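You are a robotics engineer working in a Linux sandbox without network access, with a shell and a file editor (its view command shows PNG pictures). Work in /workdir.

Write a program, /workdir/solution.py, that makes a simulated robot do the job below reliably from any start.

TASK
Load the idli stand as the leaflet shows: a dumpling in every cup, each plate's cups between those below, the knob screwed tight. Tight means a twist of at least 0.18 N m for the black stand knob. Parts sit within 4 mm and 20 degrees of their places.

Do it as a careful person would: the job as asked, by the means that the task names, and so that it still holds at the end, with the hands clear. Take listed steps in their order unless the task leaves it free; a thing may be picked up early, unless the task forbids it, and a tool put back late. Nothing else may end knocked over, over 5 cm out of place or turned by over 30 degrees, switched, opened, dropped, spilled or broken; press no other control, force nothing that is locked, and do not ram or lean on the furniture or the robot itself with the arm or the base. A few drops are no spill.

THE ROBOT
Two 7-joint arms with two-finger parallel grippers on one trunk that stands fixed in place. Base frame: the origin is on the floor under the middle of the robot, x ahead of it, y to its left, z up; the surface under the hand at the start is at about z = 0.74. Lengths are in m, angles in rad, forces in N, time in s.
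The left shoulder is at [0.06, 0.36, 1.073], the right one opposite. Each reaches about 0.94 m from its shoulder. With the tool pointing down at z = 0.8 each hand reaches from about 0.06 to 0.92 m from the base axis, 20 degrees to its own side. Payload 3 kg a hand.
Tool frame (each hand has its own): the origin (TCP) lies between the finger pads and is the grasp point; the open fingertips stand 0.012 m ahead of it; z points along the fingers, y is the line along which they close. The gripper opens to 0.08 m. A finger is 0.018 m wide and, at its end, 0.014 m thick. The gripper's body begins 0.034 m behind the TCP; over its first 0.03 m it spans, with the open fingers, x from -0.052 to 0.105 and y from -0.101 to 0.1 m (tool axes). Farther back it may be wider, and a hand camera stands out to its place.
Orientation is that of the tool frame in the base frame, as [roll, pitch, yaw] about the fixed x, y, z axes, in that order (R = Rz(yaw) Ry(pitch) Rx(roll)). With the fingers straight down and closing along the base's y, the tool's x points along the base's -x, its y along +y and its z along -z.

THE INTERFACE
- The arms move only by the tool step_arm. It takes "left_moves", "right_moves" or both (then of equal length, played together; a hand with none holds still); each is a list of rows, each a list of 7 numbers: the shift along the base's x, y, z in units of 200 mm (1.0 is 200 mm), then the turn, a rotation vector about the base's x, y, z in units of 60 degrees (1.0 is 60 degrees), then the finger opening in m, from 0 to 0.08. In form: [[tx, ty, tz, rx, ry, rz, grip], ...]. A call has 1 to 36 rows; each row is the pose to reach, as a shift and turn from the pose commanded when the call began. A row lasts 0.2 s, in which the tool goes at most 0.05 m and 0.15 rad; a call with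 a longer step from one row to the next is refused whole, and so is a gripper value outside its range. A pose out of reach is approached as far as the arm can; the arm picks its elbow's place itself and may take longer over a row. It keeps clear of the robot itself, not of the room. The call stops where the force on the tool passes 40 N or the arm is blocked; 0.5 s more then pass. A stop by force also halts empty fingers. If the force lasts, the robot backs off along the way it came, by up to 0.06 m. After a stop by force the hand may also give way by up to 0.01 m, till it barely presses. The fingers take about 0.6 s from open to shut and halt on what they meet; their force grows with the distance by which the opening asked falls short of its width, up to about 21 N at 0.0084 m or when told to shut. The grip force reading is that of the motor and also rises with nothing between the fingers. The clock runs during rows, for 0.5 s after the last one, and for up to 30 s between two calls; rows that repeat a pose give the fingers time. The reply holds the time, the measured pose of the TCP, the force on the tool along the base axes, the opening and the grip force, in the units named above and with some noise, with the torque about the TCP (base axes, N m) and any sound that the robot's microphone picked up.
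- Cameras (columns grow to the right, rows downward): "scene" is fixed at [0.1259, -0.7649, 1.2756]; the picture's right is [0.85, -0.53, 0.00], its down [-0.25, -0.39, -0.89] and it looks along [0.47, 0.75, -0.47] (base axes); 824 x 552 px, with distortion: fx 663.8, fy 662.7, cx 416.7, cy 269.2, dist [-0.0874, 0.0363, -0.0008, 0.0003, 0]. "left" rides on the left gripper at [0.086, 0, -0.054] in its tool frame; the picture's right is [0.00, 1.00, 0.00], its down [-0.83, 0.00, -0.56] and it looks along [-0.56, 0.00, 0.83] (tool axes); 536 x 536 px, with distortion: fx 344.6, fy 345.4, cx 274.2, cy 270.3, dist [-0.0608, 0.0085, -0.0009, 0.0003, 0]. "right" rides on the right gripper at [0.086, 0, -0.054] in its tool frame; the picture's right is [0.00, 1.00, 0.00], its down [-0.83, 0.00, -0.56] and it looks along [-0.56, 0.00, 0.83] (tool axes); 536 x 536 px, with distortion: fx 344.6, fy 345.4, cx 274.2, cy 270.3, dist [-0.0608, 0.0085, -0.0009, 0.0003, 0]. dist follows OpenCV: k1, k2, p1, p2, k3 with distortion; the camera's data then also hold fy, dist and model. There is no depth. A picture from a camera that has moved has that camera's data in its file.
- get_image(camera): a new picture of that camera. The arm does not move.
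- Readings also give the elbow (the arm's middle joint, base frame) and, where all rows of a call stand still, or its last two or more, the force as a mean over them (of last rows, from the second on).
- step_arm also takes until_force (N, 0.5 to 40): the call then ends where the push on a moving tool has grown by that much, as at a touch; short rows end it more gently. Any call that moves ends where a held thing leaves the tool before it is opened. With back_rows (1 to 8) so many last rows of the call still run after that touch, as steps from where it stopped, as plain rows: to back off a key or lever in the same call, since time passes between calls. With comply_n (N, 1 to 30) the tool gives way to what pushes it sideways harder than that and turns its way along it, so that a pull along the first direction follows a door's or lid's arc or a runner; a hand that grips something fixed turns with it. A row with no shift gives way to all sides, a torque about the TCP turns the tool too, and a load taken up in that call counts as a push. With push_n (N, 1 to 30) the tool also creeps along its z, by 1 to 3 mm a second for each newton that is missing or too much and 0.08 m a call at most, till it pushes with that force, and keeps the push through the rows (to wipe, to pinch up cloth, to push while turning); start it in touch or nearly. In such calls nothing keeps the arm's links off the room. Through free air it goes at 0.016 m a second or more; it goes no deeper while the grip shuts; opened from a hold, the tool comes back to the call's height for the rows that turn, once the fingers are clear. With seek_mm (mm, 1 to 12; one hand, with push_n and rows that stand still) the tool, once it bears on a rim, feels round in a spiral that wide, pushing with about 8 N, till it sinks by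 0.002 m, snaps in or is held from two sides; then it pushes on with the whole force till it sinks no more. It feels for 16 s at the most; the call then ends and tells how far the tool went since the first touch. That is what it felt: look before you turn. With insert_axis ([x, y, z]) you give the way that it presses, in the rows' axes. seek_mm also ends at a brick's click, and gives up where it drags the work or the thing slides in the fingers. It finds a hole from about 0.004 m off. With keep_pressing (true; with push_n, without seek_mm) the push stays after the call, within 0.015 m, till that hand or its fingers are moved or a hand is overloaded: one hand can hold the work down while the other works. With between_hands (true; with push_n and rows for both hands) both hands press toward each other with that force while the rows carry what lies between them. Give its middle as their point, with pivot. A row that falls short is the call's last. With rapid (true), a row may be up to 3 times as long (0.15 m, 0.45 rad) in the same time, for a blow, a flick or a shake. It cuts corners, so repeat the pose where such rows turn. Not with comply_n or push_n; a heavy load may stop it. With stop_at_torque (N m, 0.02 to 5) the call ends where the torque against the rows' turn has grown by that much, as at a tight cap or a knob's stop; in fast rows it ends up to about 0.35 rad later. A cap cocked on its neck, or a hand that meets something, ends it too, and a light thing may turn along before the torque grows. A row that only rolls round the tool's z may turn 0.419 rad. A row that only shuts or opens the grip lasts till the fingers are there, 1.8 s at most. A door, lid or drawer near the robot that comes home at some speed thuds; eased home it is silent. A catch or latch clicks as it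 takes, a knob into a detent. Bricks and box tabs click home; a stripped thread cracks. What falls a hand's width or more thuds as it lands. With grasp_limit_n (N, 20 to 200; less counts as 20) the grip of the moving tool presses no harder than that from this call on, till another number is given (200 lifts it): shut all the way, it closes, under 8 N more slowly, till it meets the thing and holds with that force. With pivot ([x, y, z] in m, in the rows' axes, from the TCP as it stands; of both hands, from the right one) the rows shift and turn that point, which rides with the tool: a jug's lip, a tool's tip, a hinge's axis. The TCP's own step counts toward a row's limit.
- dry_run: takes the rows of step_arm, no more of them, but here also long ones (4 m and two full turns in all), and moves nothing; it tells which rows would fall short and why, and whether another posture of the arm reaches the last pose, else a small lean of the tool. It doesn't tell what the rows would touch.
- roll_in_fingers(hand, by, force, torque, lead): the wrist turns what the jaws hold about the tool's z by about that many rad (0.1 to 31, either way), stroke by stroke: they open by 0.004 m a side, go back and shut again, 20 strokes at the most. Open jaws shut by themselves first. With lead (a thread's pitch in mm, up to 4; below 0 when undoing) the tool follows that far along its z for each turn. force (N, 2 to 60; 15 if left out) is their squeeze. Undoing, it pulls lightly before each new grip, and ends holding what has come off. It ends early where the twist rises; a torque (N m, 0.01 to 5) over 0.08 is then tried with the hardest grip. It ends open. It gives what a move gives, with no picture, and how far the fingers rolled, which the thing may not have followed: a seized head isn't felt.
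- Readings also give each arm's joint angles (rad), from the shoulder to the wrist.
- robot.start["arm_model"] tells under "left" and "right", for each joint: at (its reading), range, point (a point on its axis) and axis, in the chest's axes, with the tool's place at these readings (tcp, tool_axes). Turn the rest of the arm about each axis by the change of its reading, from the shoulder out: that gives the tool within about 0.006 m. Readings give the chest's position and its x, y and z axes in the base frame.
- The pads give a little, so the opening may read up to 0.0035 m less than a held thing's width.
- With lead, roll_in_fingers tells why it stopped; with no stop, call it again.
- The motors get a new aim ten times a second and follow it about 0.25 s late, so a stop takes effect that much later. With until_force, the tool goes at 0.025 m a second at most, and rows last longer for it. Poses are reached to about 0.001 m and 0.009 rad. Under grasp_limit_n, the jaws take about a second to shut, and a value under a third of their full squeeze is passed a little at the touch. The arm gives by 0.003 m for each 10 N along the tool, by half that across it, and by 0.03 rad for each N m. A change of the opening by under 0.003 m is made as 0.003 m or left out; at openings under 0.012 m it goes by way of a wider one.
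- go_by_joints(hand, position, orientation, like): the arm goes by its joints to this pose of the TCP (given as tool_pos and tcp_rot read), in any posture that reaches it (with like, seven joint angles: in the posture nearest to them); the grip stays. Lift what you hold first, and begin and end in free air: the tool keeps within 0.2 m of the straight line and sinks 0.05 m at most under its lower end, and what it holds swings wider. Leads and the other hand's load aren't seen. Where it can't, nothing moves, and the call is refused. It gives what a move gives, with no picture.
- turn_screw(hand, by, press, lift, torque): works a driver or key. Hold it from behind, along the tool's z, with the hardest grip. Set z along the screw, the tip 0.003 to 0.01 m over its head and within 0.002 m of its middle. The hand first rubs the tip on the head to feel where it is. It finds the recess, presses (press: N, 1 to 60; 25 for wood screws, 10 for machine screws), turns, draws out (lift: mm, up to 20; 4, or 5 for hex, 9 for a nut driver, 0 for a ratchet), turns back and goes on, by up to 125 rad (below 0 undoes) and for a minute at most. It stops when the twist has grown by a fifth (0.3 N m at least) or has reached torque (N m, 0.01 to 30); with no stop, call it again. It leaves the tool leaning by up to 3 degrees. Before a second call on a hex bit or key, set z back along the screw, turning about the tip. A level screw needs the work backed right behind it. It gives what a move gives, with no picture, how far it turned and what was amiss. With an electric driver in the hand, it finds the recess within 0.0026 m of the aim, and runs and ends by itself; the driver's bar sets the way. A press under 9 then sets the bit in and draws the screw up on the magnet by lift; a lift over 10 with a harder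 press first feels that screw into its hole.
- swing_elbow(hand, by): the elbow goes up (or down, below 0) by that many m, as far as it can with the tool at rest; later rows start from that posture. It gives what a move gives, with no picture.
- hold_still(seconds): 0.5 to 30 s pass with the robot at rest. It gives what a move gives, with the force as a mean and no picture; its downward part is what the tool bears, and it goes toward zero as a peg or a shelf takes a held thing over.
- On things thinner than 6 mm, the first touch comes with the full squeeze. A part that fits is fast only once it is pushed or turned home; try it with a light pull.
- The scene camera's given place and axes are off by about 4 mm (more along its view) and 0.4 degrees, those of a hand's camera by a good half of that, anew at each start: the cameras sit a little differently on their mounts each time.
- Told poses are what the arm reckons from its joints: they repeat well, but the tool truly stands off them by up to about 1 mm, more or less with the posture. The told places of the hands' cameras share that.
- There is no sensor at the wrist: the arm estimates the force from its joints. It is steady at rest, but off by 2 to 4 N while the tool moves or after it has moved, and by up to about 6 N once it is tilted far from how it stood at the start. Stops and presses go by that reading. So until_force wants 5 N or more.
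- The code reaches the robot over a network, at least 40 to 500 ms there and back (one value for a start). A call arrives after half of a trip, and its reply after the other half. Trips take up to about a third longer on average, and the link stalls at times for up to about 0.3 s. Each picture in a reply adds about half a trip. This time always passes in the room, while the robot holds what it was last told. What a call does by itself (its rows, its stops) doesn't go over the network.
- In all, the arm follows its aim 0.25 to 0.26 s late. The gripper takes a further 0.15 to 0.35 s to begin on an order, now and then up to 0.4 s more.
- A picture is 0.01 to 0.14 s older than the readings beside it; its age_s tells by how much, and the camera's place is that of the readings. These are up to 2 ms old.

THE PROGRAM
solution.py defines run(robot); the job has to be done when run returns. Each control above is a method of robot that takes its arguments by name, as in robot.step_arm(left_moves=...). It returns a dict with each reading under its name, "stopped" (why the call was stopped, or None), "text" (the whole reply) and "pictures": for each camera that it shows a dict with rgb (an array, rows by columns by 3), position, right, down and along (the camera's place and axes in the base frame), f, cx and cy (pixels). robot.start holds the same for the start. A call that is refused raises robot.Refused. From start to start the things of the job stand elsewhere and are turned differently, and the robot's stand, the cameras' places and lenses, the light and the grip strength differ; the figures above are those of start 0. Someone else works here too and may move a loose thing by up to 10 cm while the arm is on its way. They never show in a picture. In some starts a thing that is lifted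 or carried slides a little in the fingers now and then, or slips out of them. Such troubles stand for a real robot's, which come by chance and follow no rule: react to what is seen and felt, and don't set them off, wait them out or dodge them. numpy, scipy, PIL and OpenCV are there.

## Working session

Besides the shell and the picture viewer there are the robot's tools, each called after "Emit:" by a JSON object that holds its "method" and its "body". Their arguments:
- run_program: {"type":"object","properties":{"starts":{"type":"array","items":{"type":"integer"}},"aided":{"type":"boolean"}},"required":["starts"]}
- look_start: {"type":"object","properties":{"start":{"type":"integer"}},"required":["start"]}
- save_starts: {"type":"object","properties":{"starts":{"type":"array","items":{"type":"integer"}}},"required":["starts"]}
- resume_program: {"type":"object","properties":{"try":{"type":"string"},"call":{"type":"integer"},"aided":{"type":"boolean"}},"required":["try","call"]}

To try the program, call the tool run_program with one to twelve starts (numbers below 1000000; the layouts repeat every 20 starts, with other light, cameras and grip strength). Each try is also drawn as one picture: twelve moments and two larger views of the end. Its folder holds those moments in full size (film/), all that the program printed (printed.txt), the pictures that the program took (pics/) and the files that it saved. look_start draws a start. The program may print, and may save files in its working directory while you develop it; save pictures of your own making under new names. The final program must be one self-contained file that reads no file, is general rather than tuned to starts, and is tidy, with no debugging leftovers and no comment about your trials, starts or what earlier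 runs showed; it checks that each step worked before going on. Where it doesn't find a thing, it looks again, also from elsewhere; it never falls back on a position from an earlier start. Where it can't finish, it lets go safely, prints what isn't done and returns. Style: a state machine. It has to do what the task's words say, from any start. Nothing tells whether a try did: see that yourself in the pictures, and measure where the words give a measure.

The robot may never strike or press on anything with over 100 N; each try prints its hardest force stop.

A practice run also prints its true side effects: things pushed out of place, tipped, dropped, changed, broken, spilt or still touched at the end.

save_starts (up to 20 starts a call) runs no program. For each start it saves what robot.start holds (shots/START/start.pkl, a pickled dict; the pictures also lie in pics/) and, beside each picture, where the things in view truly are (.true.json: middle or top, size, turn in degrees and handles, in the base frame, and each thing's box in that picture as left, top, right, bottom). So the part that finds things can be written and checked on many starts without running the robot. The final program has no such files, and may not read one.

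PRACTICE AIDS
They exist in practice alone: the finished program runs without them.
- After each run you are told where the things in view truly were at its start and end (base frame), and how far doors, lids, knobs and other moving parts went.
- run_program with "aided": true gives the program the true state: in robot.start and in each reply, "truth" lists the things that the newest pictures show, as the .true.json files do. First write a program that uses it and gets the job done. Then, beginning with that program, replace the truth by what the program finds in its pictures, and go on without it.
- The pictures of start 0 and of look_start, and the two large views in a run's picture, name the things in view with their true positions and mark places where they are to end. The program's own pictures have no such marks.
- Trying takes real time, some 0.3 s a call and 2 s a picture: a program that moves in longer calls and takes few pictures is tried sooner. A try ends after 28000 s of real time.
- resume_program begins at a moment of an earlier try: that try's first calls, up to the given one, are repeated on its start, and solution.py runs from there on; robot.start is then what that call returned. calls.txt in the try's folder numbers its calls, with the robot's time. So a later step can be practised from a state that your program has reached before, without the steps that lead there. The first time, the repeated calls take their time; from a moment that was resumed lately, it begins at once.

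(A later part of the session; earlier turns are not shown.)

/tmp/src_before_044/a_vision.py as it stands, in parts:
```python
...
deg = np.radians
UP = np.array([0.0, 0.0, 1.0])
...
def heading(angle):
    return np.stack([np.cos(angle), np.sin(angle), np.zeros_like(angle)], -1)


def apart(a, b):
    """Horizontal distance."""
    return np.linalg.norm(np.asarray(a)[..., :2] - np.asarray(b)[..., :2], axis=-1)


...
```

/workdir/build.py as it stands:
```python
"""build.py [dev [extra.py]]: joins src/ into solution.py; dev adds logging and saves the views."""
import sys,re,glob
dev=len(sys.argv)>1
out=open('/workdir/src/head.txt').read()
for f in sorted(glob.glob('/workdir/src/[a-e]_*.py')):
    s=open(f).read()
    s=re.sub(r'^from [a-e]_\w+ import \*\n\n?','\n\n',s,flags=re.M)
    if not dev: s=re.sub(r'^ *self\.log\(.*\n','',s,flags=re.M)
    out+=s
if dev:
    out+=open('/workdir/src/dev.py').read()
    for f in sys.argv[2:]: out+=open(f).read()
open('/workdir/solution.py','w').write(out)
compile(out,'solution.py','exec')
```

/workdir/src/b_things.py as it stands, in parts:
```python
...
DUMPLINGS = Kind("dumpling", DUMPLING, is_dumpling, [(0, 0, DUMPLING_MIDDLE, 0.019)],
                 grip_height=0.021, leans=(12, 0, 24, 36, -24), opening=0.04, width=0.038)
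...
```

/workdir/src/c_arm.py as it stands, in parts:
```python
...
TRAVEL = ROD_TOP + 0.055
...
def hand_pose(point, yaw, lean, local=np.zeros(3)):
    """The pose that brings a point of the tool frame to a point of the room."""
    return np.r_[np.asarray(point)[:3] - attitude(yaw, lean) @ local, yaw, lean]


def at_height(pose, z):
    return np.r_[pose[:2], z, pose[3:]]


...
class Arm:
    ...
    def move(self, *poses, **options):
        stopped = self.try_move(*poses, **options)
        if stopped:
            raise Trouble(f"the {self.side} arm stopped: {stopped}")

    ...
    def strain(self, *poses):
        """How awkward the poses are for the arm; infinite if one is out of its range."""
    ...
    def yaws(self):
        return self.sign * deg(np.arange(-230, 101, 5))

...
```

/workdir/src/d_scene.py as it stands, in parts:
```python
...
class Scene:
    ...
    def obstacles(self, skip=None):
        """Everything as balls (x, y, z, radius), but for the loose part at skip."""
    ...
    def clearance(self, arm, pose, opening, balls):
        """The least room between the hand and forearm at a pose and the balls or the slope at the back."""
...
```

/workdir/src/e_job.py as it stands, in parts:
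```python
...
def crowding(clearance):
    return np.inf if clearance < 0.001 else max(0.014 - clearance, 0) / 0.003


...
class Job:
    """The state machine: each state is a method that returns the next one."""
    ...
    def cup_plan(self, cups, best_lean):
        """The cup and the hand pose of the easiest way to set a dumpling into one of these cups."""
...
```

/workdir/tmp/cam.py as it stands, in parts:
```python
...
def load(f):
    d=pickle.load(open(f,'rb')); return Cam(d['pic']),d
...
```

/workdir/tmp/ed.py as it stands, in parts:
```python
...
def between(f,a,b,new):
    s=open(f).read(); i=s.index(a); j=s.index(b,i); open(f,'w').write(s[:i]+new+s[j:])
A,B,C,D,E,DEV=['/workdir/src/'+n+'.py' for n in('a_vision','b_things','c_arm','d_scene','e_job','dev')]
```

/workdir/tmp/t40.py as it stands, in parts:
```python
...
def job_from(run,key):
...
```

```bash
cd /workdir; cat src/a_vision.py src/b_things.py src/dev.py
```

```text
import cv2
import numpy as np
from scipy.optimize import least_squares
from scipy.spatial.transform import Rotation

deg = np.radians
UP = np.array([0.0, 0.0, 1.0])


def unit(v):
    return v / np.linalg.norm(v, axis=-1, keepdims=True)


def wrap(angle, period=2 * np.pi):
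    return (angle + period / 2) % period - period / 2


def heading(angle):
    return np.stack([np.cos(angle), np.sin(angle), np.zeros_like(angle)], -1)


def apart(a, b):
    """Horizontal distance."""
    return np.linalg.norm(np.asarray(a)[..., :2] - np.asarray(b)[..., :2], axis=-1)


def upright(x, y, z, yaw=0.0):
    return np.array([x, y, z, yaw, 0.0, 0.0])


def arc(radius, z, count, middle=(0.0, 0.0, 0.0), span=(0.0, 360.0)):
    """Points on a level circle, each with its tangent."""
    angle = deg(span[0] + (span[1] - span[0]) * (np.arange(count) + 0.5) / count)
    return np.hstack([middle + radius * heading(angle) + z * UP, heading(angle + np.pi / 2)])


def flanks(radius, low, high, count):
    """The two sides of an upright cylinder that is seen from the x axis."""
    return np.array([[0, y, z, 0, 0, 1] for y in (-radius, radius) for z in np.linspace(low, high, count)])


def laid_down(*parts):
    """The edges of an upright thing that is seen from the x axis, turned so that its top points along x."""
    return np.vstack(parts)[:, [2, 1, 0, 5, 4, 3]]


class Outline:
    """Edges of a thing about its origin.

    A pose is (x, y, z, yaw, tilt about x, tilt about y). An "upright" outline
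    turns its x axis to the camera, a "round" one its z axis, and a "lying" one
    rolls its z axis to it; they turn about a point that lies higher than the
    origin by lift. A search tries each of the yaws.
    """

    def __init__(self, *parts, facing=None, lift=0.0, yaws=(0.0,)):
        self.points, self.tangents = np.hsplit(np.vstack(parts), 2)
        self.facing, self.lift, self.yaws = facing, lift, yaws

    def placed(self, poses, eye):
        poses = np.atleast_2d(poses)
        origins = poses[:, :3] + self.lift * UP
        sight = unit(eye - origins)
        if self.facing == "lying":
            along = heading(poses[:, 3])
            side = unit(np.cross(sight, along))
            axes = np.stack([along, side, np.cross(along, side)], 1)
        elif self.facing:
            side = unit(np.cross(UP, sight) + 1e-9)
            top = sight if self.facing == "round" else np.broadcast_to(UP, sight.shape)
            axes = np.stack([np.cross(side, top), side, top], 1)
        else:
            axes = Rotation.from_euler("zxy", poses[:, 3:]).as_matrix().transpose(0, 2, 1)
        return origins[:, None] + self.points @ axes, self.tangents @ axes


def finger_blocks(gap):
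    """Corners of the fingers' tips and roots in the tool frame."""
    tip = (0.010, ((-0.001, 0.014), (0.016, 0.014), (-0.001, -0.011), (0.018, -0.011)))
    root = (0.012, ((0.002, -0.004), (0.017, 0.0), (0.016, -0.036), (0.036, -0.032)))
    return [np.array([(x, sign * (gap / 2 + y), z) for x in (-half, half) for y, z in section])
            for sign in (-1, 1) for half, section in (tip, root)]


class View:
    """A hand camera's picture with the camera's place."""

    def __init__(self, picture, tool, tool_axes, gap, mount):
        self.picture = picture
        self.rgb = cv2.GaussianBlur(picture["rgb"].astype(np.float32), (0, 0), 0.7)
        self.lens = np.array([[picture["f"], 0, picture["cx"]], [0, picture["fy"], picture["cy"]], [0, 0, 1]])
        self.dist = np.array(picture["dist"], float)
        self.brightness = np.median(self.rgb[::4, ::4])
        self.remount(mount)
        light = cv2.GaussianBlur(self.rgb, (0, 0), 8).mean(2, keepdims=True) + 25
        dx, dy = (cv2.Scharr(self.rgb, cv2.CV_32F, *order) / 32 / light for order in ((1, 0), (0, 1)))
        self.edges = np.dstack([(dx * dx).mean(2), (dx * dy).mean(2), (dy * dy).mean(2), np.ones_like(light)])
        self.grain = 3 * np.median(self.edges[..., 0] + self.edges[..., 2]) + 1e-5
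        for block in finger_blocks(gap):
            self.hide(tool + block @ tool_axes.T)

    def remount(self, mount):
        """Corrects the camera's told place by a shift and a turn in its own axes."""
        told = Rotation.from_matrix([self.picture[key] for key in ("right", "down", "along")]).as_matrix()
        self.eye = np.array(self.picture["position"]) + mount[:3] @ told
        self.axes = Rotation.from_rotvec(mount[3:]).as_matrix() @ told

    def hide(self, points):
        """Leaves out what lies behind the hull of these points."""
        cv2.fillConvexPoly(self.edges, cv2.convexHull(self.project(points).astype(np.int32)), (0, 0, 0, 0))

    def project(self, points):
        x, y, z = np.moveaxis((points - self.eye) @ self.axes.T, -1, 0)
        z = np.maximum(z, 1e-3)
        x, y = np.clip(x / z, -2, 2), np.clip(y / z, -2, 2)
        k1, k2, p1, p2, k3 = self.dist
        r2 = x * x + y * y
        scale = 1 + r2 * (k1 + r2 * (k2 + r2 * k3))
        u = x * scale + 2 * p1 * x * y + p2 * (r2 + 2 * x * x)
        v = y * scale + 2 * p2 * x * y + p1 * (r2 + 2 * y * y)
        return np.stack([u * self.lens[0, 0] + self.lens[0, 2], v * self.lens[1, 1] + self.lens[1, 2]], -1)

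    def pixels_per_mm(self, pose):
        return self.lens[0, 0] / np.linalg.norm(self.eye - pose[:3]) / 1000

    def on_level(self, pixels, z):
        flat = cv2.undistortPoints(pixels.reshape(-1, 1, 2).astype(float), self.lens, self.dist)[:, 0]
        rays = np.c_[flat, np.ones(len(flat))] @ self.axes
        return self.eye + rays * ((z - self.eye[2]) / np.minimum(rays[:, 2:], -0.05))

    @staticmethod
    def sample(image, pixels):
        pixels = pixels.astype(np.float32)
        rows = pixels.reshape(len(pixels), -1, 2)
        parts = [cv2.remap(image, rows[k:k + 30000], None, cv2.INTER_LINEAR) for k in range(0, len(rows), 30000)]
        return np.concatenate(parts).reshape(pixels.shape[:-1] + image.shape[2:])

    def shows(self, points):
        return self.sample(self.edges, self.project(points))[..., 3] > 0.99

    def colours(self, points):
        """The colours at those of the points that are in plain sight."""
        return self.sample(self.rgb, self.project(points))[self.shows(points)]

    def trace(self, outline, poses):
        """Where the outline falls in the picture, and its normals there."""
        points, tangents = outline.placed(poses, self.eye)
        pixels = self.project(points)
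        along = unit(self.project(points + 1e-4 * tangents) - pixels + 1e-9)
        return pixels, along[..., ::-1] * (-1, 1)

    def edge_across(self, pixels, normals):
        """The squared contrast across the normals, that in all ways, and visibility."""
        xx, xy, yy, seen = np.moveaxis(self.sample(self.edges, pixels), -1, 0)
        nx, ny = np.moveaxis(normals, -1, 0)
        return xx * nx * nx + 2 * xy * nx * ny + yy * ny * ny, xx + yy, seen

    def match(self, outline, poses, slack=0.0, share=0.6):
        """How well the picture's edges follow the outline, give or take slack pixels; 1 is best.

        The score falls where less than this share of the outline is in sight.
        """
        poses, scores = np.atleast_2d(poses), []
        for chunk in np.array_split(poses, 1 + len(poses) * len(outline.points) // 200000):
            pixels, normals = self.trace(outline, chunk)
            agreement = -1.0
            for shift in {-slack, 0.0, slack}:
                across, total, seen = self.edge_across(pixels + shift * normals, normals)
                agreement = np.maximum(agreement, (2 * across - total) / (total + self.grain))
            scores.append(np.sum(agreement * seen, 1) / np.maximum(seen.sum(1), share * seen.shape[1]))
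        return np.concatenate(scores)

    def search(self, outline, z, least, most):
        """The best poses of an outline on a level, over the whole picture."""
        grid = np.stack(np.meshgrid(*(np.arange(0, n, 2) for n in self.rgb.shape[1::-1])), -1)
        poses = np.tile(upright(0, 0, z), (grid.size // 2, 1))
        poses[:, :2] = self.on_level(grid, z + outline.lift + outline.points[:, 2].mean())[:, :2]
        scores = np.array([self.match(outline, poses + upright(0, 0, 0, yaw)) for yaw in outline.yaws])
        poses[:, 3] = np.take(outline.yaws, scores.argmax(0))
        scores = scores.max(0).astype(np.float32).reshape(grid.shape[:2])
        peaks = np.flatnonzero((scores >= cv2.dilate(scores, np.ones((7, 7)))) & (scores > least))
        return poses[peaks[np.argsort(-scores.flat[peaks])][:most]]

    def snap(self, outline, pose, reach):
        """The edge nearest to each point of the outline: pixel, normal and weight."""
        pixels, normals = (a[0] for a in self.trace(outline, pose))
        steps = np.linspace(-reach, reach, 25)
        across, total, seen = self.edge_across(pixels[:, None] + steps[:, None] * normals[:, None], normals[:, None])
        height = np.sqrt(np.maximum(across, 0)) * (1 - 0.3 * (steps / reach) ** 2)
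        best, rows = height.argmax(1), np.arange(len(pixels))
        near = np.maximum(height - 0.7 * height.max(1, keepdims=True), 0) * (abs(steps - steps[best, None]) < 1.3)
        offset = (near * steps).sum(1) / (near.sum(1) + 1e-9)
        weight = np.maximum(2 * across - total, 0)[rows, best] / (total[rows, best] + 2 * self.grain)
        weight *= (best > 0) & (best < len(steps) - 1) & (seen.min(1) > 0.99)
        return pixels + offset[:, None] * normals, normals, weight

    def misfit(self, outline, pose, snapped):
        pixels, normals, weight = snapped
        return ((self.project(outline.placed(pose, self.eye)[0][0]) - pixels) * normals).sum(1) * weight


def lattice(pose, **spans):
    """Poses round a pose; a span is (how far, step)."""
    names = ("x", "y", "z", "yaw", "tilt_x", "tilt_y")
    steps = [np.arange(-spans[n][0], spans[n][0] + 1e-9, spans[n][1]) if n in spans else [0.0] for n in names]
    return pose + np.stack(np.meshgrid(*steps), -1).reshape(-1, 6)


def best_of(views, outline, poses):
    return poses[np.argmax(sum(view.match(outline, poses) for view in views))]


def refine(views, outline, pose, free):
    """Draws the outline onto the edges of the pictures by the free parts of its pose."""
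    pose = np.array(pose, float)
    for reach in (3.0, 2.0, 1.5):
        snapped, start = [view.snap(outline, pose, reach) for view in views], pose.copy()

        def misfit(change):
            pose[free] = start[free] + change * 1e-3
            return np.concatenate([v.misfit(outline, pose, s) for v, s in zip(views, snapped)] + [0.02 * change])

        misfit(least_squares(misfit, np.zeros(len(free)), loss="soft_l1", f_scale=0.3).x)
    return pose
from a_vision import *

# Sizes of the things; heights count from a thing's foot.
TRAY, TRAY_RIM = 0.004, 0.012
PLATE_RADIUS, PLATE_FACE, HUB_FOOT, HUB_TOP = 0.0795, 0.012, 0.004, 0.024
CUP_CIRCLE, CUP_TURN, CUP_FLOOR = 0.044, deg(120), 0.001
SPACER_RADIUS, SPACER_TOP = 0.009, 0.022
DUMPLING_RADIUS, DUMPLING_MIDDLE = 0.0187, 0.017
KNOB_RADIUS = 0.0165
STAND_RADIUS, FIRST_SEAT, TIER, ROD_TOP = 0.060, 0.018, 0.040, 0.172

STEAM_HOLES = [arc(0.0015, PLATE_FACE, 6, 0.0577 * heading(a) + r * heading(b))
               for a in deg([60, 180, 300])
               for r, b in [(0.0, 0.0)] + [(0.0076, b) for b in deg(range(30, 390, 60))]]
CUP_RIMS = [arc(0.029, PLATE_FACE, 40, CUP_CIRCLE * heading(a)) for a in deg([0, 120, 240])]
HOLES = Outline(*STEAM_HOLES)
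RIM = Outline(arc(PLATE_RADIUS - 0.001, PLATE_FACE, 40))
PLATE = Outline(*STEAM_HOLES, *CUP_RIMS)
SPACER = Outline(arc(SPACER_RADIUS, SPACER_TOP, 24), arc(0.0035, SPACER_TOP, 16))
COLLAR = Outline(arc(SPACER_RADIUS, SPACER_TOP, 14, span=(-75, 75)), flanks(SPACER_RADIUS, 0.004, 0.02, 5),
                 facing="upright")
LYING_SPACER = Outline(laid_down(flanks(SPACER_RADIUS, -0.008, 0.008, 8),
                                 *(arc(SPACER_RADIUS, end, 8, span=(-55, 55)) for end in (-0.0105, 0.0105))),
                       facing="lying", lift=SPACER_RADIUS, yaws=deg(range(0, 180, 12)))
DUMPLING = Outline(arc(DUMPLING_RADIUS, 0, 32), facing="round", lift=DUMPLING_MIDDLE)
LUMP = Outline(arc(DUMPLING_RADIUS, 0, 40), facing="round", lift=DUMPLING_MIDDLE + 0.0012)
SKIN = Outline(arc(0.004, 0, 8), arc(0.008, 0, 16), arc(0.012, 0, 24), facing="round", lift=DUMPLING_MIDDLE)
KNOB = Outline(arc(KNOB_RADIUS, 0.0265, 18, span=(90, 270)), arc(KNOB_RADIUS, 0.013, 18, span=(-90, 90)),
               facing="upright")
FOOT = Outline(arc(STAND_RADIUS, 0.002, 40))
BASE = Outline(arc(STAND_RADIUS, 0.002, 60), arc(0.009, 0.022, 16), flanks(0.003, 0.03, 0.16, 12), facing="upright")
SHAFT_EDGES = flanks(0.003, ROD_TOP - 0.05, ROD_TOP - 0.002, 14)
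TIP_EDGES = (arc(0.0021, ROD_TOP, 12), arc(0.003, ROD_TOP - 0.001, 8, span=(90, 270)),
             arc(0.003, ROD_TOP - 0.014, 8, span=(-70, 70)))
SHAFT = Outline(SHAFT_EDGES, facing="upright")
TIP = Outline(*TIP_EDGES, facing="upright")
ROD = Outline(SHAFT_EDGES, *TIP_EDGES, facing="upright")


def distinct(poses, gap):
    kept = []
    for pose in poses:
        if all(apart(pose, other) > gap for other in kept):
            kept.append(pose)
    return kept


def settle(views, outline, guess, far):
    """The best fit within so far of the guess."""
    span, free = (far, min(far / 4, 0.001)), [0, 1, 3] if outline.facing == "lying" else [0, 1]
    return refine(views, outline, best_of(views, outline, lattice(guess, x=span, y=span)), free)


def ring_colours(view, pose, radius, z):
    return view.colours(pose[:3] + arc(radius, z, 16)[:, :3])


def is_red(colours):
    return colours[..., 0] > 1.45 * colours[..., 1:].max(-1)


def is_green(colours):
    return colours[..., 1] > 1.25 * colours[..., ::2].max(-1)


def fit_plate(view, guess):
    """The plate whose rim is about at the guess."""
    pose = best_of([view], RIM, lattice(guess, x=(0.003, 0.001), y=(0.003, 0.001), z=(0.008, 0.002)))
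    turns = [lattice(start, x=(0.001, 0.001), y=(0.001, 0.001), yaw=(deg(60), deg(1.5))) for start in (guess, pose)]
    pose = best_of([view], PLATE, np.vstack(turns))
    sight = (view.eye - pose[:3]) / (view.eye[2] - pose[2])
    depths = pose + np.arange(-0.009, 0.01, 0.0015)[:, None] * upright(*sight)
    near = [lattice(start, x=(0.002, 0.001), y=(0.002, 0.001), yaw=(deg(1.5), deg(1.5))) for start in depths]
    return refine([view], PLATE, best_of([view], PLATE, np.vstack(near)), [0, 1, 2, 3])


def is_plate(view, pose):
    return view.match(HOLES, pose)[0] > 0.3 and view.match(PLATE, pose)[0] > 0.45


def find_plates(view, level):
    fits = [fit_plate(view, guess) for guess in view.search(RIM, level, 0.5, 4)]
    return distinct([pose for pose in fits if is_plate(view, pose)], 0.05)


def dumpling_likeness(view, pose):
    """High for a pale ball with a clear outline and a smooth skin."""
    pixels, normals = view.trace(SKIN, pose)
    _, contrast, seen = view.edge_across(pixels, normals)
    seen = seen > 0.99
    if seen.mean() < 0.75:
        return 0.0
    colour = np.median(view.sample(view.rgb, pixels)[seen], 0)
    if colour.min() < 0.5 * colour.max() or colour.mean() < 0.55 * view.brightness:
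        return 0.0
    scale = view.pixels_per_mm(pose)
    return view.match(DUMPLING, pose, slack=scale)[0] - 4 * scale * np.sqrt(np.percentile(contrast[seen], 80))


def is_dumpling(view, pose):
    return dumpling_likeness(view, pose) > 0.55


def dumpling_offset(view, guess):
    """How far a dumpling lies from the guess; as it is lumpy, all places that fit it well count."""
    poses = lattice(guess, x=(0.007, 0.0005), y=(0.007, 0.0005))
    scores = view.match(LUMP, poses, slack=0.85 * view.pixels_per_mm(guess))
    return np.average(poses - guess, 0, np.maximum(scores - scores.max() + 0.1, 0))[:3]


def is_glint(view, pose):
    """A lamp's reflection on the floor looks like a ball, but is far brighter than all round it."""
    middle, around = ring_colours(view, pose, 0.005, DUMPLING_MIDDLE), ring_colours(view, pose, 0.05, DUMPLING_MIDDLE)
    return min(len(middle), len(around)) > 0 and np.median(around.max(1)) < 0.63 * np.median(middle.max(1))


def is_spacer(view, pose):
    bore, top = (ring_colours(view, pose, radius, SPACER_TOP) for radius in (0.001, 0.0063))
    if min(len(bore), len(top)) < 14 or view.match(SPACER, pose)[0] < 0.62:
        return False
    return view.pixels_per_mm(pose) > 2 or np.median(bore[:, 1]) < 0.85 * np.percentile(top[:, 1], 15)


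def is_toppled_spacer(view, pose):
    return view.match(LYING_SPACER, pose)[0] > 0.7


def is_knob(view, pose):
    head, around = ring_colours(view, pose, 0.011, 0.024), ring_colours(view, pose, 0.028, 0.01)
    if min(len(head), len(around)) < 10 or view.match(KNOB, pose, slack=0.6 * view.pixels_per_mm(pose))[0] < 0.66:
        return False
    grey = np.mean(is_red(head + 10) | is_green(head + 10)) < 0.2
    return grey and np.percentile(head.max(1), 20) < 0.65 * np.median(around.max(1)) and not is_dumpling(view, pose)


class Kind:
    """How one kind of part looks, what room it takes up and how it is gripped."""

    def __init__(self, name, outline, is_there, balls, grip_height, leans, opening, width):
        self.name, self.outline, self.is_there, self.balls = name, outline, is_there, np.array(balls)
        self.grip_height, self.leans, self.opening, self.width = grip_height, deg(leans), opening, width

    def find(self, view, level):
        if self is PLATES:
            return find_plates(view, level)
        fits = [settle([view], self.outline, guess, 0.002) for guess in view.search(self.outline, level, 0.42, 24)]
        return distinct([pose for pose in fits if self.is_there(view, pose)], 0.015)


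def ring(radius, z, ball):
    """Balls (x, y, z, radius) that line a level circle."""
    return np.insert(arc(radius - ball, z, int(2 * np.pi * (radius - ball) / ball) + 1)[:, :3], 3, ball, axis=1)


def disc(radius, z, ball):
    return np.vstack([ring(r, z, ball) for r in np.arange(radius, ball, -2 * ball)])


PLATES = Kind("plate", PLATE, is_plate, [*disc(PLATE_RADIUS, 0.006, 0.006), (0, 0, 0.016, 0.011)],
              grip_height=0.029, leans=(38, 10), opening=0.04, width=0.019)
SPACERS = Kind("spacer", SPACER, is_spacer, [(0, 0, 0.007, 0.010), (0, 0, 0.014, 0.011)],
               grip_height=0.024, leans=(38, 10, 0), opening=0.032, width=0.018)
TOPPLED = Kind("toppled spacer", LYING_SPACER, is_toppled_spacer, [(0, 0, 0.007, 0.012)],
               grip_height=0.017, leans=(38,), opening=0.03, width=0.018)
DUMPLINGS = Kind("dumpling", DUMPLING, is_dumpling, [(0, 0, DUMPLING_MIDDLE, 0.019)],
                 grip_height=0.021, leans=(12, 0, 24, 36, -24), opening=0.04, width=0.038)
KNOBS = Kind("knob", KNOB, is_knob, [(0, 0, 0.017, 0.018)],
             grip_height=0.027, leans=(0,), opening=0.048, width=0.034)


def calibrate(views, poses):
    """The camera's offset on its mount, from several views of one plate at rest.

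    Gives the offset, the plate's pose and the worst view's misfit in pixels.
    """
    snapped = [view.snap(HOLES, refine([view], HOLES, pose, [0, 1, 2, 3]), 2.0) for view, pose in zip(views, poses)]
    first = upright(*np.mean(poses, 0)[:3], poses[0][3])
    turns = [np.round((pose[3] - first[3]) / CUP_TURN) * CUP_TURN for pose in poses]

    def misfits(change):
        for view, edges, turn in zip(views, snapped, turns):
            view.remount(change[:6] * 1e-3)
            yield view.misfit(HOLES, first + upright(*change[6:9] * 1e-3, change[9] * 1e-3 + turn), edges)

    def cost(change):
        return np.concatenate([*misfits(change), change[:6] / (2.5, 2.5, 5, 5, 5, 5)])

    change = least_squares(cost, np.zeros(10), loss="soft_l1", f_scale=0.5).x
    worst = max(np.sqrt(np.mean(errors ** 2)) for errors in misfits(change))
    return change[:6] * 1e-3, first + upright(*change[6:] * 1e-3), worst


import pickle, time, traceback, base64, zlib
LOG=[]; VIEWS=[]; CALLS=[0]; STATE=['']; SNAPS={}
def fmt(x):
    if isinstance(x,np.ndarray): return '['+' '.join(f'{v:.3g}' if abs(v)>=0.01 else '0' for v in x.ravel())+']'
    if isinstance(x,(float,np.floating)): return f'{x:.4g}'
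    return str(x)
def _log(self,*a): LOG.append(f'{CALLS[0]:4d} '+' '.join(fmt(x) for x in a))
Job.log=_log
def dev_top(self,view,plate):
    s=self.scene; p=fit_plate(view,s.top_plate()); B=[settle([view],DUMPLING,s.cup(i),0.004) for i in range(3)]
    hub=lattice(s.top_plate()+upright(0,0,HUB_TOP),x=(0.001,0.0005),y=(0.001,0.0005))
    return 'dz',(p[2]-s.top_plate()[2])*1e3,'yaw',np.degrees(s.top_yaw),'at',s.stand[:2]*1e3,view.match(PLATE,p),np.array([dumpling_likeness(view,b) for b in B]),'off',np.array([np.linalg.norm(s.offsets_in_cups(view,plate).get(i,0))*1e3 for i in range(3)]),'collar',view.match(COLLAR,hub).max(),'knob',view.match(KNOB,lattice(s.cap(),x=(0.002,0.001),y=(0.002,0.001),z=(0.006,0.001)),slack=1).max(),''.join('01'[int(x)] for x in s.top_load())
Job.dev_top=dev_top
class Spy:
    def __init__(s,robot): s.r=robot; s.start=robot.start; s.Refused=robot.Refused
    def __getattr__(s,n):
        def call(**k):
            r=getattr(s.r,n)(**k); CALLS[0]+=1
            t=r.get('text','')
            if r.get('stopped') or 'heard' in t or 'out of reach' in t or n=='go_by_joints': LOG.append(f"{CALLS[0]:4d}   ! {STATE[0]} {n} {r.get('stopped')} {[l for l in t.splitlines() if 'heard' in l or 'out of reach' in l]} {[(r[h+'_contact_force'],r[h+'_finger_gap'],r[h+'_gripper_force'],r[h+'_tool_pos'][2]) for h in ('left','right') if h+'_moves' in k]}".replace("the commanded pose now lies on the row's line, as far along as the tool got",'').replace('the force on the tool ',''))
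            return r
        return call
_look=Arm.look
def look(self):
    v=_look(self)
    VIEWS.append(dict(call=CALLS[0],state=STATE[0],side=self.side,pic={k:x for k,x in v.picture.items() if k!='rgb'},pos=self.pos,rot=self.axes,gap=self.gap,mount=self.mount,table=self.table,scene=snap(JOB[0])))
    return v
Arm.look=look
JOB=[None]
def snap(j):
    s=dict(j.scene.__dict__); s['loose']={k.name:list(v) for k,v in s['loose'].items()}; s['tray_spots']=np.unique(s['tray_spots'].round(3),axis=0).astype(np.float32); s['filled']=list(s['filled'])
    l=None if j.load is None else {**j.load.__dict__,'kind':j.load.kind.name,'arm':j.load.arm.side}
    return pickle.loads(pickle.dumps(dict(scene=s,load=l,arm=j.arm.side,placed=j.placed and j.placed.name,arms=[dict(mount=a.mount,table=a.table,opening=a.opening,gripping=a.gripping,shoulder=a.shoulder,aim=a.aim) for a in j.arms])))
def traced(name):
    f=getattr(Job,name)
    def g(self):
        if name in('approach',): LOG.append(f'{CALLS[0]:4d} q {self.arm.side} {fmt(self.arm.joints)}')
        STATE[0]=name; SNAPS[CALLS[0],name]=snap(self)
        try: return f(self)
        except Trouble as t: LOG.append(f'{CALLS[0]:4d} TROUBLE {name}: {t}'); raise
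    g.__name__=name; setattr(Job,name,g)
def restore(robot,blob,calls):
    d=pickle.loads(zlib.decompress(base64.b64decode(blob))); K={k.name:k for k in KINDS}
    robot.start.setdefault('chest position',[0,0,1.073]); robot.start.setdefault('arm_model',{s:{'point':[[0.06,y,0]]} for s,y in(('left',.36),('right',-.36))})
    j=Job(robot); A={a.side:a for a in j.arms}
    for a,x in zip(j.arms,d['arms']): a.__dict__.update(x)
    j.scene.__dict__.update({{'spacers':'caps'}.get(k,k):v for k,v in d['scene'].items()}); j.scene.loose={k:d['scene']['loose'].get(k.name,[]) for k in KINDS}
    j.arm=A[d['arm']]; j.placed=K.get(d['placed']); j.uncalibrated=[]
    if d['load']:
        l=d['load']; j.load=Load(K[l['kind']],A[l['arm']],l['source'],l['grasp'],l['end_yaw']); j.load.__dict__.update({k:v for k,v in l.items() if k not in('kind','arm')})
    CALLS[0]=calls
    return j
RESUME=None
def run(robot):
    import inspect
    src={n for n,f in vars(Job).items() if inspect.isfunction(f) and f.__code__.co_argcount==1 and n not in('log','run','wanted','overviews','delivery','stand_views','let_go','holds','grip_knob','failures_at','__init__') and not n.startswith('is_')}
    for n in src: traced(n)
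    spy=Spy(robot); t0=time.process_time()
    try:
        if RESUME:
            JOB[0]=j=restore(spy,RESUME[0],RESUME[1]); j.start=getattr(j,RESUME[2])
            if RESUME[2]=='exp': j.run=j.exp
        else: JOB[0]=j=Job(spy)
        j.run()
    except Exception: LOG.append(traceback.format_exc()); print(traceback.format_exc()[-600:])
    open('log.txt','w').write('\n'.join(LOG)+f'\ncpu {time.process_time()-t0:.0f}\n'); pickle.dump(dict(views=VIEWS,snaps=SNAPS),open('dev.pkl','wb'))
```

```bash
cd /workdir; cat tmp/x4.py; echo ------; cat tmp/x5.py; echo -----; cat tmp/sum.py; echo -----; cat tmp/mkresume.py; echo ----; cat tmp/t47.py; echo ----; cat tmp/t58.py; echo ----; cat tmp/t40.py; echo; cat tmp/ed.py; ls runs | tail -20
```

```text
OFFS=[(7,0),(7,180),(7,90),(5,45),(9,200),(6,300)]
_cup=Scene.cup
def exp(self):
    scene=self.scene; state=self.approach; n=0
    while n<len(OFFS):
        if state==self.fill_cup:
            d,a=OFFS[n]; fd=Arm.feel_down; arm=self.arm
            def shifted(s,pose):
                off=np.r_[d/1e3*heading(pose[3]+deg(a)),0,0]; s.move(s.pose+off); r=fd(s,pose+off); self.log('set',d,a,off[:2]*1e3,r,s.lift,(s.pos-pose[:3])*1e3); return r
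            Arm.feel_down=shifted; state=state(); Arm.feel_down=fd
            if state==self.release:
                n+=1; state=state(); state=state(); T=self.arm.robot.get_image(camera=self.arm.side).get('truth',[])
                P=max([t for t in T if 'plate' in t['name'] and apart(t['centre'],scene.stand)<0.02],key=lambda t:t['centre'][2])
                cups=np.array(P['centre'])+0.044*heading(deg(P['yaw']+90+np.array([0,120,240])))
                for t in T:
                    if 'dump' in t['name'] and apart(t['centre'],P['centre'])<0.07 and t['centre'][2]>P['centre'][2]:
                        c=cups[apart(cups,t['centre']).argmin()]; self.log('  true',(t['centre']-c)*1e3,apart(t['centre'],c)*1e3,t['tilt'])
        else: state=state()
Job.exp=exp
------

TR=[]
def note(self,tag):
    arm=self.arm; r=arm.robot.get_image(camera=arm.side)
    TR.append(dict(tag=tag,call=CALLS[0],truth=r.get('truth'),pic=r['pictures'][arm.side],pos=arm.pos,axes=arm.axes,gap=arm.gap,mount=arm.mount,snap=snap(self),pose=arm.pose)); pickle.dump(TR,open('tr.pkl','wb'))
_release=Job.release
def release(self):
    if self.load.kind is DUMPLINGS:
        note(self,'held'); self.arm.loosen(); note(self,'free')
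    return _release(self)
Job.release=release
_fill=Job.fill_cup
def fill_cup(self):
    note(self,'lifted'); return _fill(self)
Job.fill_cup=fill_cup
Job.screw_on=lambda self:None
Job.screw_on.__name__='screw_on'
-----
"""sum.py RUN: a short digest of each start's log."""
import sys,glob,re,numpy as np
for d in sorted(glob.glob(f'/workdir/runs/{int(sys.argv[1]):03d}_*')):
    L=open(d+'/log.txt').read().splitlines(); print('==',d.split('/')[-1],L[-1])
    num=lambda l:[float(x) for x in re.findall(r'-?\d+\.?\d*(?:e-?\d+)?',l)]
    yaws=[];last=None
    for l in L:
        if ' inspect plate' in l: yaws.append(re.search(r'yaw (\S+)',l).group(1))
    print(' plate yaws',[round((float(y)-60*k+60)%120-60,1) for k,y in enumerate(yaws)])
    print(' pokes',sum(' poke ' in l for l in L))
    g=[num(l)[1:4] for l in L if ' grip dumpling' in l]; print(' dumpling gaps',[round(x[0]*1e3,1) for x in g],'force',min(x[2] for x in g),max(x[2] for x in g))
    w=[max(num(l)[1:]) for l in L if re.match(r' *\d+ wedge \[.',l)]; print(' wedge peaks',w)
    h=[num(l)[1] for l in L if re.match(r' *\d+ held ',l)]; print(' held',min(h),max(h),'squeeze',[num(l)[3] for l in L if ' grip plate' in l][:1])
    t=[num(l) for l in L if re.match(r' *\d+ twist ',l)]
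    if t: print(' twist n',len(t),'mean8',[round(x[2],2) for x in t[7::4]],t[-1][2],'z',t[0][3],t[-1][3])
    for l in L:
        if 'TROUBLE' in l or 'Traceback' in l or ('!' in l and 'changed by as much' not in l and 'rose to the torque' not in l and 'go_by_joints None' not in l) or 'heard' in l: print('  ',l[:200])
-----
"""mkresume.py RUN CALL STATE [start_state]: writes tmp/resume.py"""
import sys,glob,pickle,zlib,base64
run=glob.glob(f'/workdir/runs/{int(sys.argv[1]):03d}_*')[0] if sys.argv[1].isdigit() else '/workdir/runs/'+sys.argv[1]
S=pickle.load(open(run+'/dev.pkl','rb'))['snaps']; key=(int(sys.argv[2]),sys.argv[3])
open('/workdir/tmp/resume.py','w').write(f"\nRESUME=({base64.b64encode(zlib.compress(pickle.dumps(S[key])))!r},{key[0]},{sys.argv[-1]!r})\n")
----
"""Plans whole jobs offline from each run's first map."""
from t40 import *
import glob,sys,time
seen=set(); C=[]
for run in sorted(glob.glob('/workdir/runs/0[234]*'),reverse=True):
    n=int(run.split('start')[1])%20
    if n in seen: continue
    try: S=pickle.load(open(run+'/dev.pkl','rb'))['snaps']
    except Exception: continue
    keys=[k for k,v in S.items() if k[1]=='approach' and v['scene']['plates']==0 and len(v['scene']['loose']['dumpling'])==12 and 'due_yaw' in v['scene']]
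    if not keys: continue
    seen.add(n); j=job_from(run.split('/')[-1],keys[0]); s=j.scene; out=[]; t=time.time(); sw=0
    while j.wanted():
        k=j.wanted()
        try: l=j.choose(k)
        except Trouble as e: out.append('FAIL '+str(e)); break
        c=s.clearance(l.arm,l.grasp,k.opening,s.obstacles(skip=l.source)); sw+=l.arm is not j.arm; j.arm=l.arm; s.forget(k,l.source)
        o=f'{k.name[0]}{apart(l.source,s.stand)*1e3:.0f}/{np.degrees(l.grasp[4]):.0f}/{c*1e3:.0f}'
        if k is PLATES: s.top_yaw=s.next_yaw(); s.plates+=1; s.filled=[False]*3
        elif k is DUMPLINGS:
            Job.log=lambda s,*a:C.append(a[1]); i,p=j.cup_plan(np.flatnonzero(np.logical_not(s.filled)),l.grasp[4]); cost=C[-1]; s.filled[i]=True; o+=f'>{np.degrees(p[4]):.0f}'+(f'!{cost:.1f}' if cost>1.5 else '')
        else: s.caps+=1
        out.append(o)
    print(n,sw,' '.join(out),f'{time.time()-t:.0f}s',flush=True)
----
from t40 import *
j=job_from('046_start21',(69,'approach')) if 0 else None
S=pickle.load(open('/workdir/runs/046_start21/dev.pkl','rb'))['snaps']
j=job_from('046_start21',[k for k in S if k[1]=='approach'][1]); s=j.scene; C=[]; Job.log=lambda s,*a:C.append(a[1]); print(s.stand,s.back)
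for k in s.loose: s.loose[k]=[]
for x,y in((0.596,0.131),(0.62,0.16),(0.65,0.0),(0.43,0.16),(0.40,0.0),(0.6,-0.1)):
    s.stand[:2]=x,y; s.back=x+0.16
    for arm in j.arms:
        j.arm=arm; o=[]
        for tier in (1,2,3,4):
            s.plates=tier; s.top_yaw=deg(60*(tier-1)); s.filled=[False]*3; r=[]
            for n in range(3):
                try: i,p=j.cup_plan(np.flatnonzero(np.logical_not(s.filled)),deg(12))
                except Trouble: r.append('X'); break
                s.filled[i]=True; r.append(f'{C[-1]:.1f}'+(f'(s{arm.strain(p,at_height(p,arm.table+TRAVEL)):.1f} l{np.degrees(p[4]):.0f})' if C[-1]>2.5 else ''))
            o.append(' '.join(r))
        print(x,y,arm.side,' | '.join(o))
----
from data import *
from e_job import *
import types
def job_from(run,key):
    D=pickle.load(open(f'/workdir/runs/{run}/dev.pkl','rb')); d=D['snaps'][key]
    st=pickle.load(open('/workdir/shots/0/start.pkl','rb'))
    robot=types.SimpleNamespace(start=st,Refused=RuntimeError)
    j=Job(robot); K={k.name:k for k in KINDS}; A={a.side:a for a in j.arms}
    for a,x in zip(j.arms,d['arms']): a.__dict__.update(x); a.pos,a.axes=a.aim
    j.scene.__dict__.update(d['scene']); j.scene.loose={k:d['scene']['loose'].get(k.name,[]) for k in KINDS}
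    j.arm=A[d['arm']]; j.placed=K.get(d['placed']); j.uncalibrated=[]
    if d['load']:
        l=d['load']; j.load=Load(K[l['kind']],A[l['arm']],l['source'],l['grasp'],l['end_yaw']); j.load.__dict__.update({k:v for k,v in l.items() if k not in('kind','arm')})
    Job.log=lambda s,*a:print(*a)
    return j
def show(arm,p): 
    w,f,s,t,r=arm.posture(p); b=np.arccos(f@attitude(*p[3:])[:,2]); print(arm.side,np.round(p[:3],3),np.degrees(p[3:]).round(1),'stretch %.3f twist %.2f bend %.2f roll %.2f'%(s,t,b,r),'strain',round(arm.strain(p),2))
if __name__=='__main__':
    j=job_from('028_start6',(598,'fill_cup')); show(j.arm,j.arm.pose); c,i,p=j.cup_plan(j.arm); show(j.arm,at_height(p,j.arm.table+TRAVEL))
    j2=job_from('028_start6',(599,'recover')); show(j2.arm,j2.arm.pose)
    print()
    j=job_from('028_start6',(708,'sight')); show(j.arm,j.arm.pose); show(j.arm,j.rod_route(j.load.end_yaw,j.load.grasp[4])[0])
    D=pickle.load(open(f'/workdir/runs/028_start6/dev.pkl','rb')); print([k for k in D['snaps'] if k[0]>705])
    j2=job_from('028_start6',(709,'finish')); show(j2.arm,j2.arm.pose)
    print()
    j=job_from('028_start4',(634,'inspect')); show(j.arm,j.arm.pose); scene,arm=j.scene,j.arm
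    yaws = [yaw for yaw in arm.yaws() if abs(wrap(yaw - scene.top_yaw, CUP_TURN)) > deg(48)]
    point = np.r_[scene.stand[:2], scene.seat(max(scene.plates - 1, 0)) + PLATE_FACE]
    show(arm,arm.peer(point, 0.29, deg(8), yaws))
    j2=job_from('028_start4',(635,'recover')); show(j2.arm,j2.arm.pose)

def sub(f,a,b):
    s=open(f).read(); assert s.count(a)==1,(f,s.count(a),a); open(f,'w').write(s.replace(a,b))
def between(f,a,b,new):
    s=open(f).read(); i=s.index(a); j=s.index(b,i); open(f,'w').write(s[:i]+new+s[j:])
A,B,C,D,E,DEV=['/workdir/src/'+n+'.py' for n in('a_vision','b_things','c_arm','d_scene','e_job','dev')]
041_start13
041_start14
041_start15
041_start16
042_start17
042_start18
042_start19
042_start20
042_start21
042_start22
042_start23
042_start24
042_start25
042_start26
043_start26
044_start19
045_start24
046_start16
046_start17
046_start21
```

```bash
cd /workdir; cp -r src /tmp/src_before_047; export PYTHONPATH=tmp:src; python tmp/t58.py 2>&1 | tail -14
python - <<'E'
from ed import *
between(E,'    def cup_plan','    def grasp_plan','''    def cup_plan(self, arm, index, best_lean):
        """The cost and the hand pose of the easiest way for an arm to set a dumpling into a cup."""
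        scene, options = self.scene, []
        cup, balls = scene.cup(index), scene.obstacles()
        balls = balls[(balls[:, 2] > cup[2] + 0.007) & (apart(balls, cup) > 0.001)]
        for pose in (hand_pose(cup[:3] + 0.0265 * UP, yaw, lean) for lean in DUMPLINGS.leans for yaw in arm.yaws()):
            cost = arm.strain(pose, at_height(pose, arm.table + TRAVEL)) + ((pose[4] - best_lean) / deg(20)) ** 2
            if np.isfinite(cost):
                options.append((cost + crowding(scene.clearance(arm, pose, 0.048, balls)), pose))
        return min(options, key=lambda option: option[0], default=(np.inf, None))

    def next_cup(self, arm, best_lean):
        """The free cup to fill, and the hand pose for it: the hardest one first, while there is most room round it."""
        plans = {index: self.cup_plan(arm, index, best_lean) for index in range(3) if not self.scene.filled[index]}
        within_reach = [index for index in plans if np.isfinite(plans[index][0])]
        index = max(within_reach, key=lambda index: plans[index][0], default=None)
        self.log("plan", index is not None and plans[index][0])
        return None if index is None else (index, plans[index][1])

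''')
E
cat > tmp/t58.py <<'E'
from t40 import *
S=pickle.load(open('/workdir/runs/046_start21/dev.pkl','rb'))['snaps']
j=job_from('046_start21',[k for k in S if k[1]=='approach'][1]); s=j.scene; C=[]; Job.log=lambda s,*a:C.append(a[1]); print(s.stand,s.back)
for k in s.loose: s.loose[k]=[]
for x,y in((0.596,0.131),(0.62,0.16),(0.65,0.0),(0.43,0.16),(0.40,0.0),(0.6,-0.1)):
    s.stand[:2]=x,y; s.back=x+0.16
    for arm in j.arms:
        j.arm=arm; o=[]
        for tier in (1,2,3,4):
            s.plates=tier; s.top_yaw=deg(60*(tier-1)); s.filled=[False]*3; r=[]
            for n in range(3):
                q=j.next_cup(arm,deg(12))
                if q is None: r.append('X'); break
                i,p=q
                s.filled[i]=True; r.append(f'{C[-1]:.1f}'+(f'(s{arm.strain(p,at_height(p,arm.table+TRAVEL)):.1f} l{np.degrees(p[4]):.0f})' if C[-1]>2.5 else ''))
            o.append(' '.join(r))
        print(x,y,arm.side,' | '.join(o))
E
python tmp/t58.py | tail -14
```

```text
Traceback (most recent call last):
  File "/workdir/tmp/t58.py", line 1, in <module>
    from t40 import *
  File "/workdir/tmp/t40.py", line 1, in <module>
    from data import *
  File "/workdir/tmp/data.py", line 1, in <module>
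    import sys,pickle,json,glob,numpy as np,cv2
ModuleNotFoundError: No module named 'cv2'Traceback (most recent call last):
  File "/workdir/tmp/t58.py", line 1, in <module>
    from t40 import *
  File "/workdir/tmp/t40.py", line 1, in <module>
    from data import *
  File "/workdir/tmp/data.py", line 1, in <module>
    import sys,pickle,json,glob,numpy as np,cv2
ModuleNotFoundError: No module named 'cv2'
```

```bash
cd /workdir; echo $PYTHONPATH; python tmp/t58.py | tail -14; grep -n "def next_cup" src/e_job.py
```

```text
[0.59521189 0.12768022 0.74020491 0.         0.         0.        ] 0.7506897327432926
0.596 0.131 left 2.0 1.0 0.9 | 1.0 0.8 0.7 | 1.0 0.1 0.0 | 0.1 0.0 0.0
0.596 0.131 right 2.3 1.2 1.2 | 4.2(s1.2 l0) 1.2 0.9 | 1.5 0.6 0.4 | 0.4 0.1 0.1
0.62 0.16 left 1.8 1.0 0.9 | 1.0 0.8 0.7 | 0.8 0.1 0.0 | 0.1 0.0 0.0
0.62 0.16 right 2.1 1.2 X | 2.1 0.9 X | 1.3 0.6 X | 1.3 0.7 0.2
0.65 0.0 left 2.1 1.7 1.1 | 1.7 0.9 0.8 | 1.2 0.9 0.1 | 0.5 0.1 0.0
0.65 0.0 right 2.1 1.7 1.1 | 1.7 0.9 0.8 | 1.2 0.9 0.1 | 0.5 0.1 0.0
0.43 0.16 left 2.1 1.0 0.9 | 1.4 0.8 0.7 | 1.0 0.1 0.0 | 0.1 0.0 0.0
0.43 0.16 right 1.6 0.9 0.9 | 0.8 0.8 0.8 | 0.3 0.0 0.0 | 0.1 0.0 0.0
0.4 0.0 left 1.7 0.9 0.9 | 0.9 0.8 0.7 | 1.0 0.1 0.0 | 0.1 0.0 0.0
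0.4 0.0 right 1.7 0.9 0.9 | 0.9 0.8 0.7 | 1.0 0.1 0.0 | 0.1 0.0 0.0
0.6 -0.1 left 1.9 1.3 1.1 | 2.3 0.9 0.9 | 1.1 0.7 0.1 | 0.3 0.1 0.0
0.6 -0.1 right 2.1 1.0 0.9 | 0.9 0.8 0.7 | 1.1 0.1 0.0 | 0.1 0.0 0.0
169:    def next_cup(self, arm, best_lean):
```

```bash
cd /workdir; cp /tmp/src_before_047/e_job.py src/e_job.py; diff -r src /tmp/src_before_047 | head
cat > tmp/x4.py <<'E'

OFFS=[(7,0),(7,180),(7,90),(5,45),(9,200),(6,300)]
def truth_offsets(self,tag):
    scene=self.scene; T=self.arm.robot.get_image(camera=self.arm.side).get('truth',[])
    PP=[t for t in T if 'plate' in t['name'] and apart(t['centre'],scene.stand)<0.02]
    if not PP: self.log('  true: no plate'); return
    P=max(PP,key=lambda t:t['centre'][2])
    cups=np.array(P['centre'])+0.044*heading(deg(P['yaw']+90+np.array([0,120,240])))
    for t in T:
        if 'dump' in t['name'] and apart(t['centre'],P['centre'])<0.07 and t['centre'][2]>P['centre'][2]:
            c=cups[apart(cups,t['centre']).argmin()]; self.log('  true',tag,t['name'],(t['centre']-c)*1e3,apart(t['centre'],c)*1e3,t['tilt'],'plate',np.array(P['centre'])*1e3,P['yaw'])
def exp(self):
    scene=self.scene; state=self.approach; N=[0]
    def shifted(self,index):
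        d,a=OFFS[N[0]]; N[0]+=1; arm=self.arm
        off=np.r_[d/1e3*heading(arm.pose[3]+deg(a)),0,0]; arm.move(arm.pose+off); self.log('set',d,a,off[:2]*1e3,arm.lift)
    Job.centre_over=shifted
    while True:
        if state==self.approach and N[0]>=len(OFFS): break
        was=state; state=state()
        if was==self.inspect: truth_offsets(self,state.__name__)
Job.exp=exp
E
python tmp/mkresume.py 042_start24 69 approach exp && python build.py dev tmp/x4.py tmp/resume.py && echo built
```

```text
built
```

Emit:
{"method": "resume_program", "body": {"try": "042_start24", "call": 69, "aided": true}}

```text
start 24: the program ran to its end; ended at 621 s after 322 calls; force stops 0; side effects: none; picture: runs/047_start24/film.png
truly, at the start (base frame, m): idli stand middle [0.485, 0.162, 0.826], turned -93.0 degrees; idli plate middle [0.37, 0.526, 0.756], turned -90.0 degrees; rice dumpling middle [0.422, 0.399, 0.761], turned -90.0 degrees; rice dumpling middle [0.497, 0.399, 0.761], turned -40.0 degrees; rice dumpling middle [0.572, 0.399, 0.761], turned 10.0 degrees; steel spacer middle [0.332, 0.397, 0.754], turned -90.0 degrees; idli plate middle [0.368, -0.18, 0.756], turned -73.0 degrees; rice dumpling middle [0.417, -0.052, 0.761], turned -68.0 degrees; rice dumpling middle [0.492, -0.05, 0.761], turned -18.0 degrees; rice dumpling middle [0.567, -0.048, 0.761], turned 32.0 degrees; steel spacer middle [0.327, -0.052, 0.754], turned -88.0 degrees; idli plate middle [0.544, 0.526, 0.756], turned -60.0 degrees; rice dumpling middle [0.422, 0.329, 0.761], turned -50.0 degrees; rice dumpling middle [0.497, 0.329, 0.761], turned 0.0 degrees; rice dumpling middle [0.572, 0.329, 0.761], turned 50.0 degrees; steel spacer middle [0.383,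 0.256, 0.75], turned 165.0 degrees
truly, at the end (base frame, m): idli stand middle [0.487, 0.161, 0.826], turned -93.0 degrees; rice dumpling middle [0.422, 0.399, 0.761], turned -90.0 degrees; rice dumpling middle [0.497, 0.399, 0.761], turned -40.0 degrees; steel spacer middle [0.332, 0.397, 0.754], turned -90.0 degrees; idli plate middle [0.368, -0.18, 0.756], turned -73.0 degrees; rice dumpling middle [0.417, -0.052, 0.761], turned -68.0 degrees; rice dumpling middle [0.492, -0.05, 0.761], turned -18.0 degrees; rice dumpling middle [0.567, -0.048, 0.761], turned 32.0 degrees; steel spacer middle [0.327, -0.052, 0.754], turned -88.0 degrees; idli plate middle [0.487, 0.161, 0.77], turned -92.0 degrees; rice dumpling middle [0.509, 0.201, 0.817], turned 13.0 degrees; rice dumpling middle [0.444, 0.16, 0.817], turned 43.0 degrees; idli plate middle [0.487, 0.161, 0.81], turned 92.0 degrees; rice dumpling middle [0.531, 0.158, 0.777], turned 131.0 degrees; rice dumpling middle [0.509, 0.124, 0.817], turned -84.0 degrees; black stand knob middle [0.325, 0.011, 0.758], turned -88.0 degrees
```

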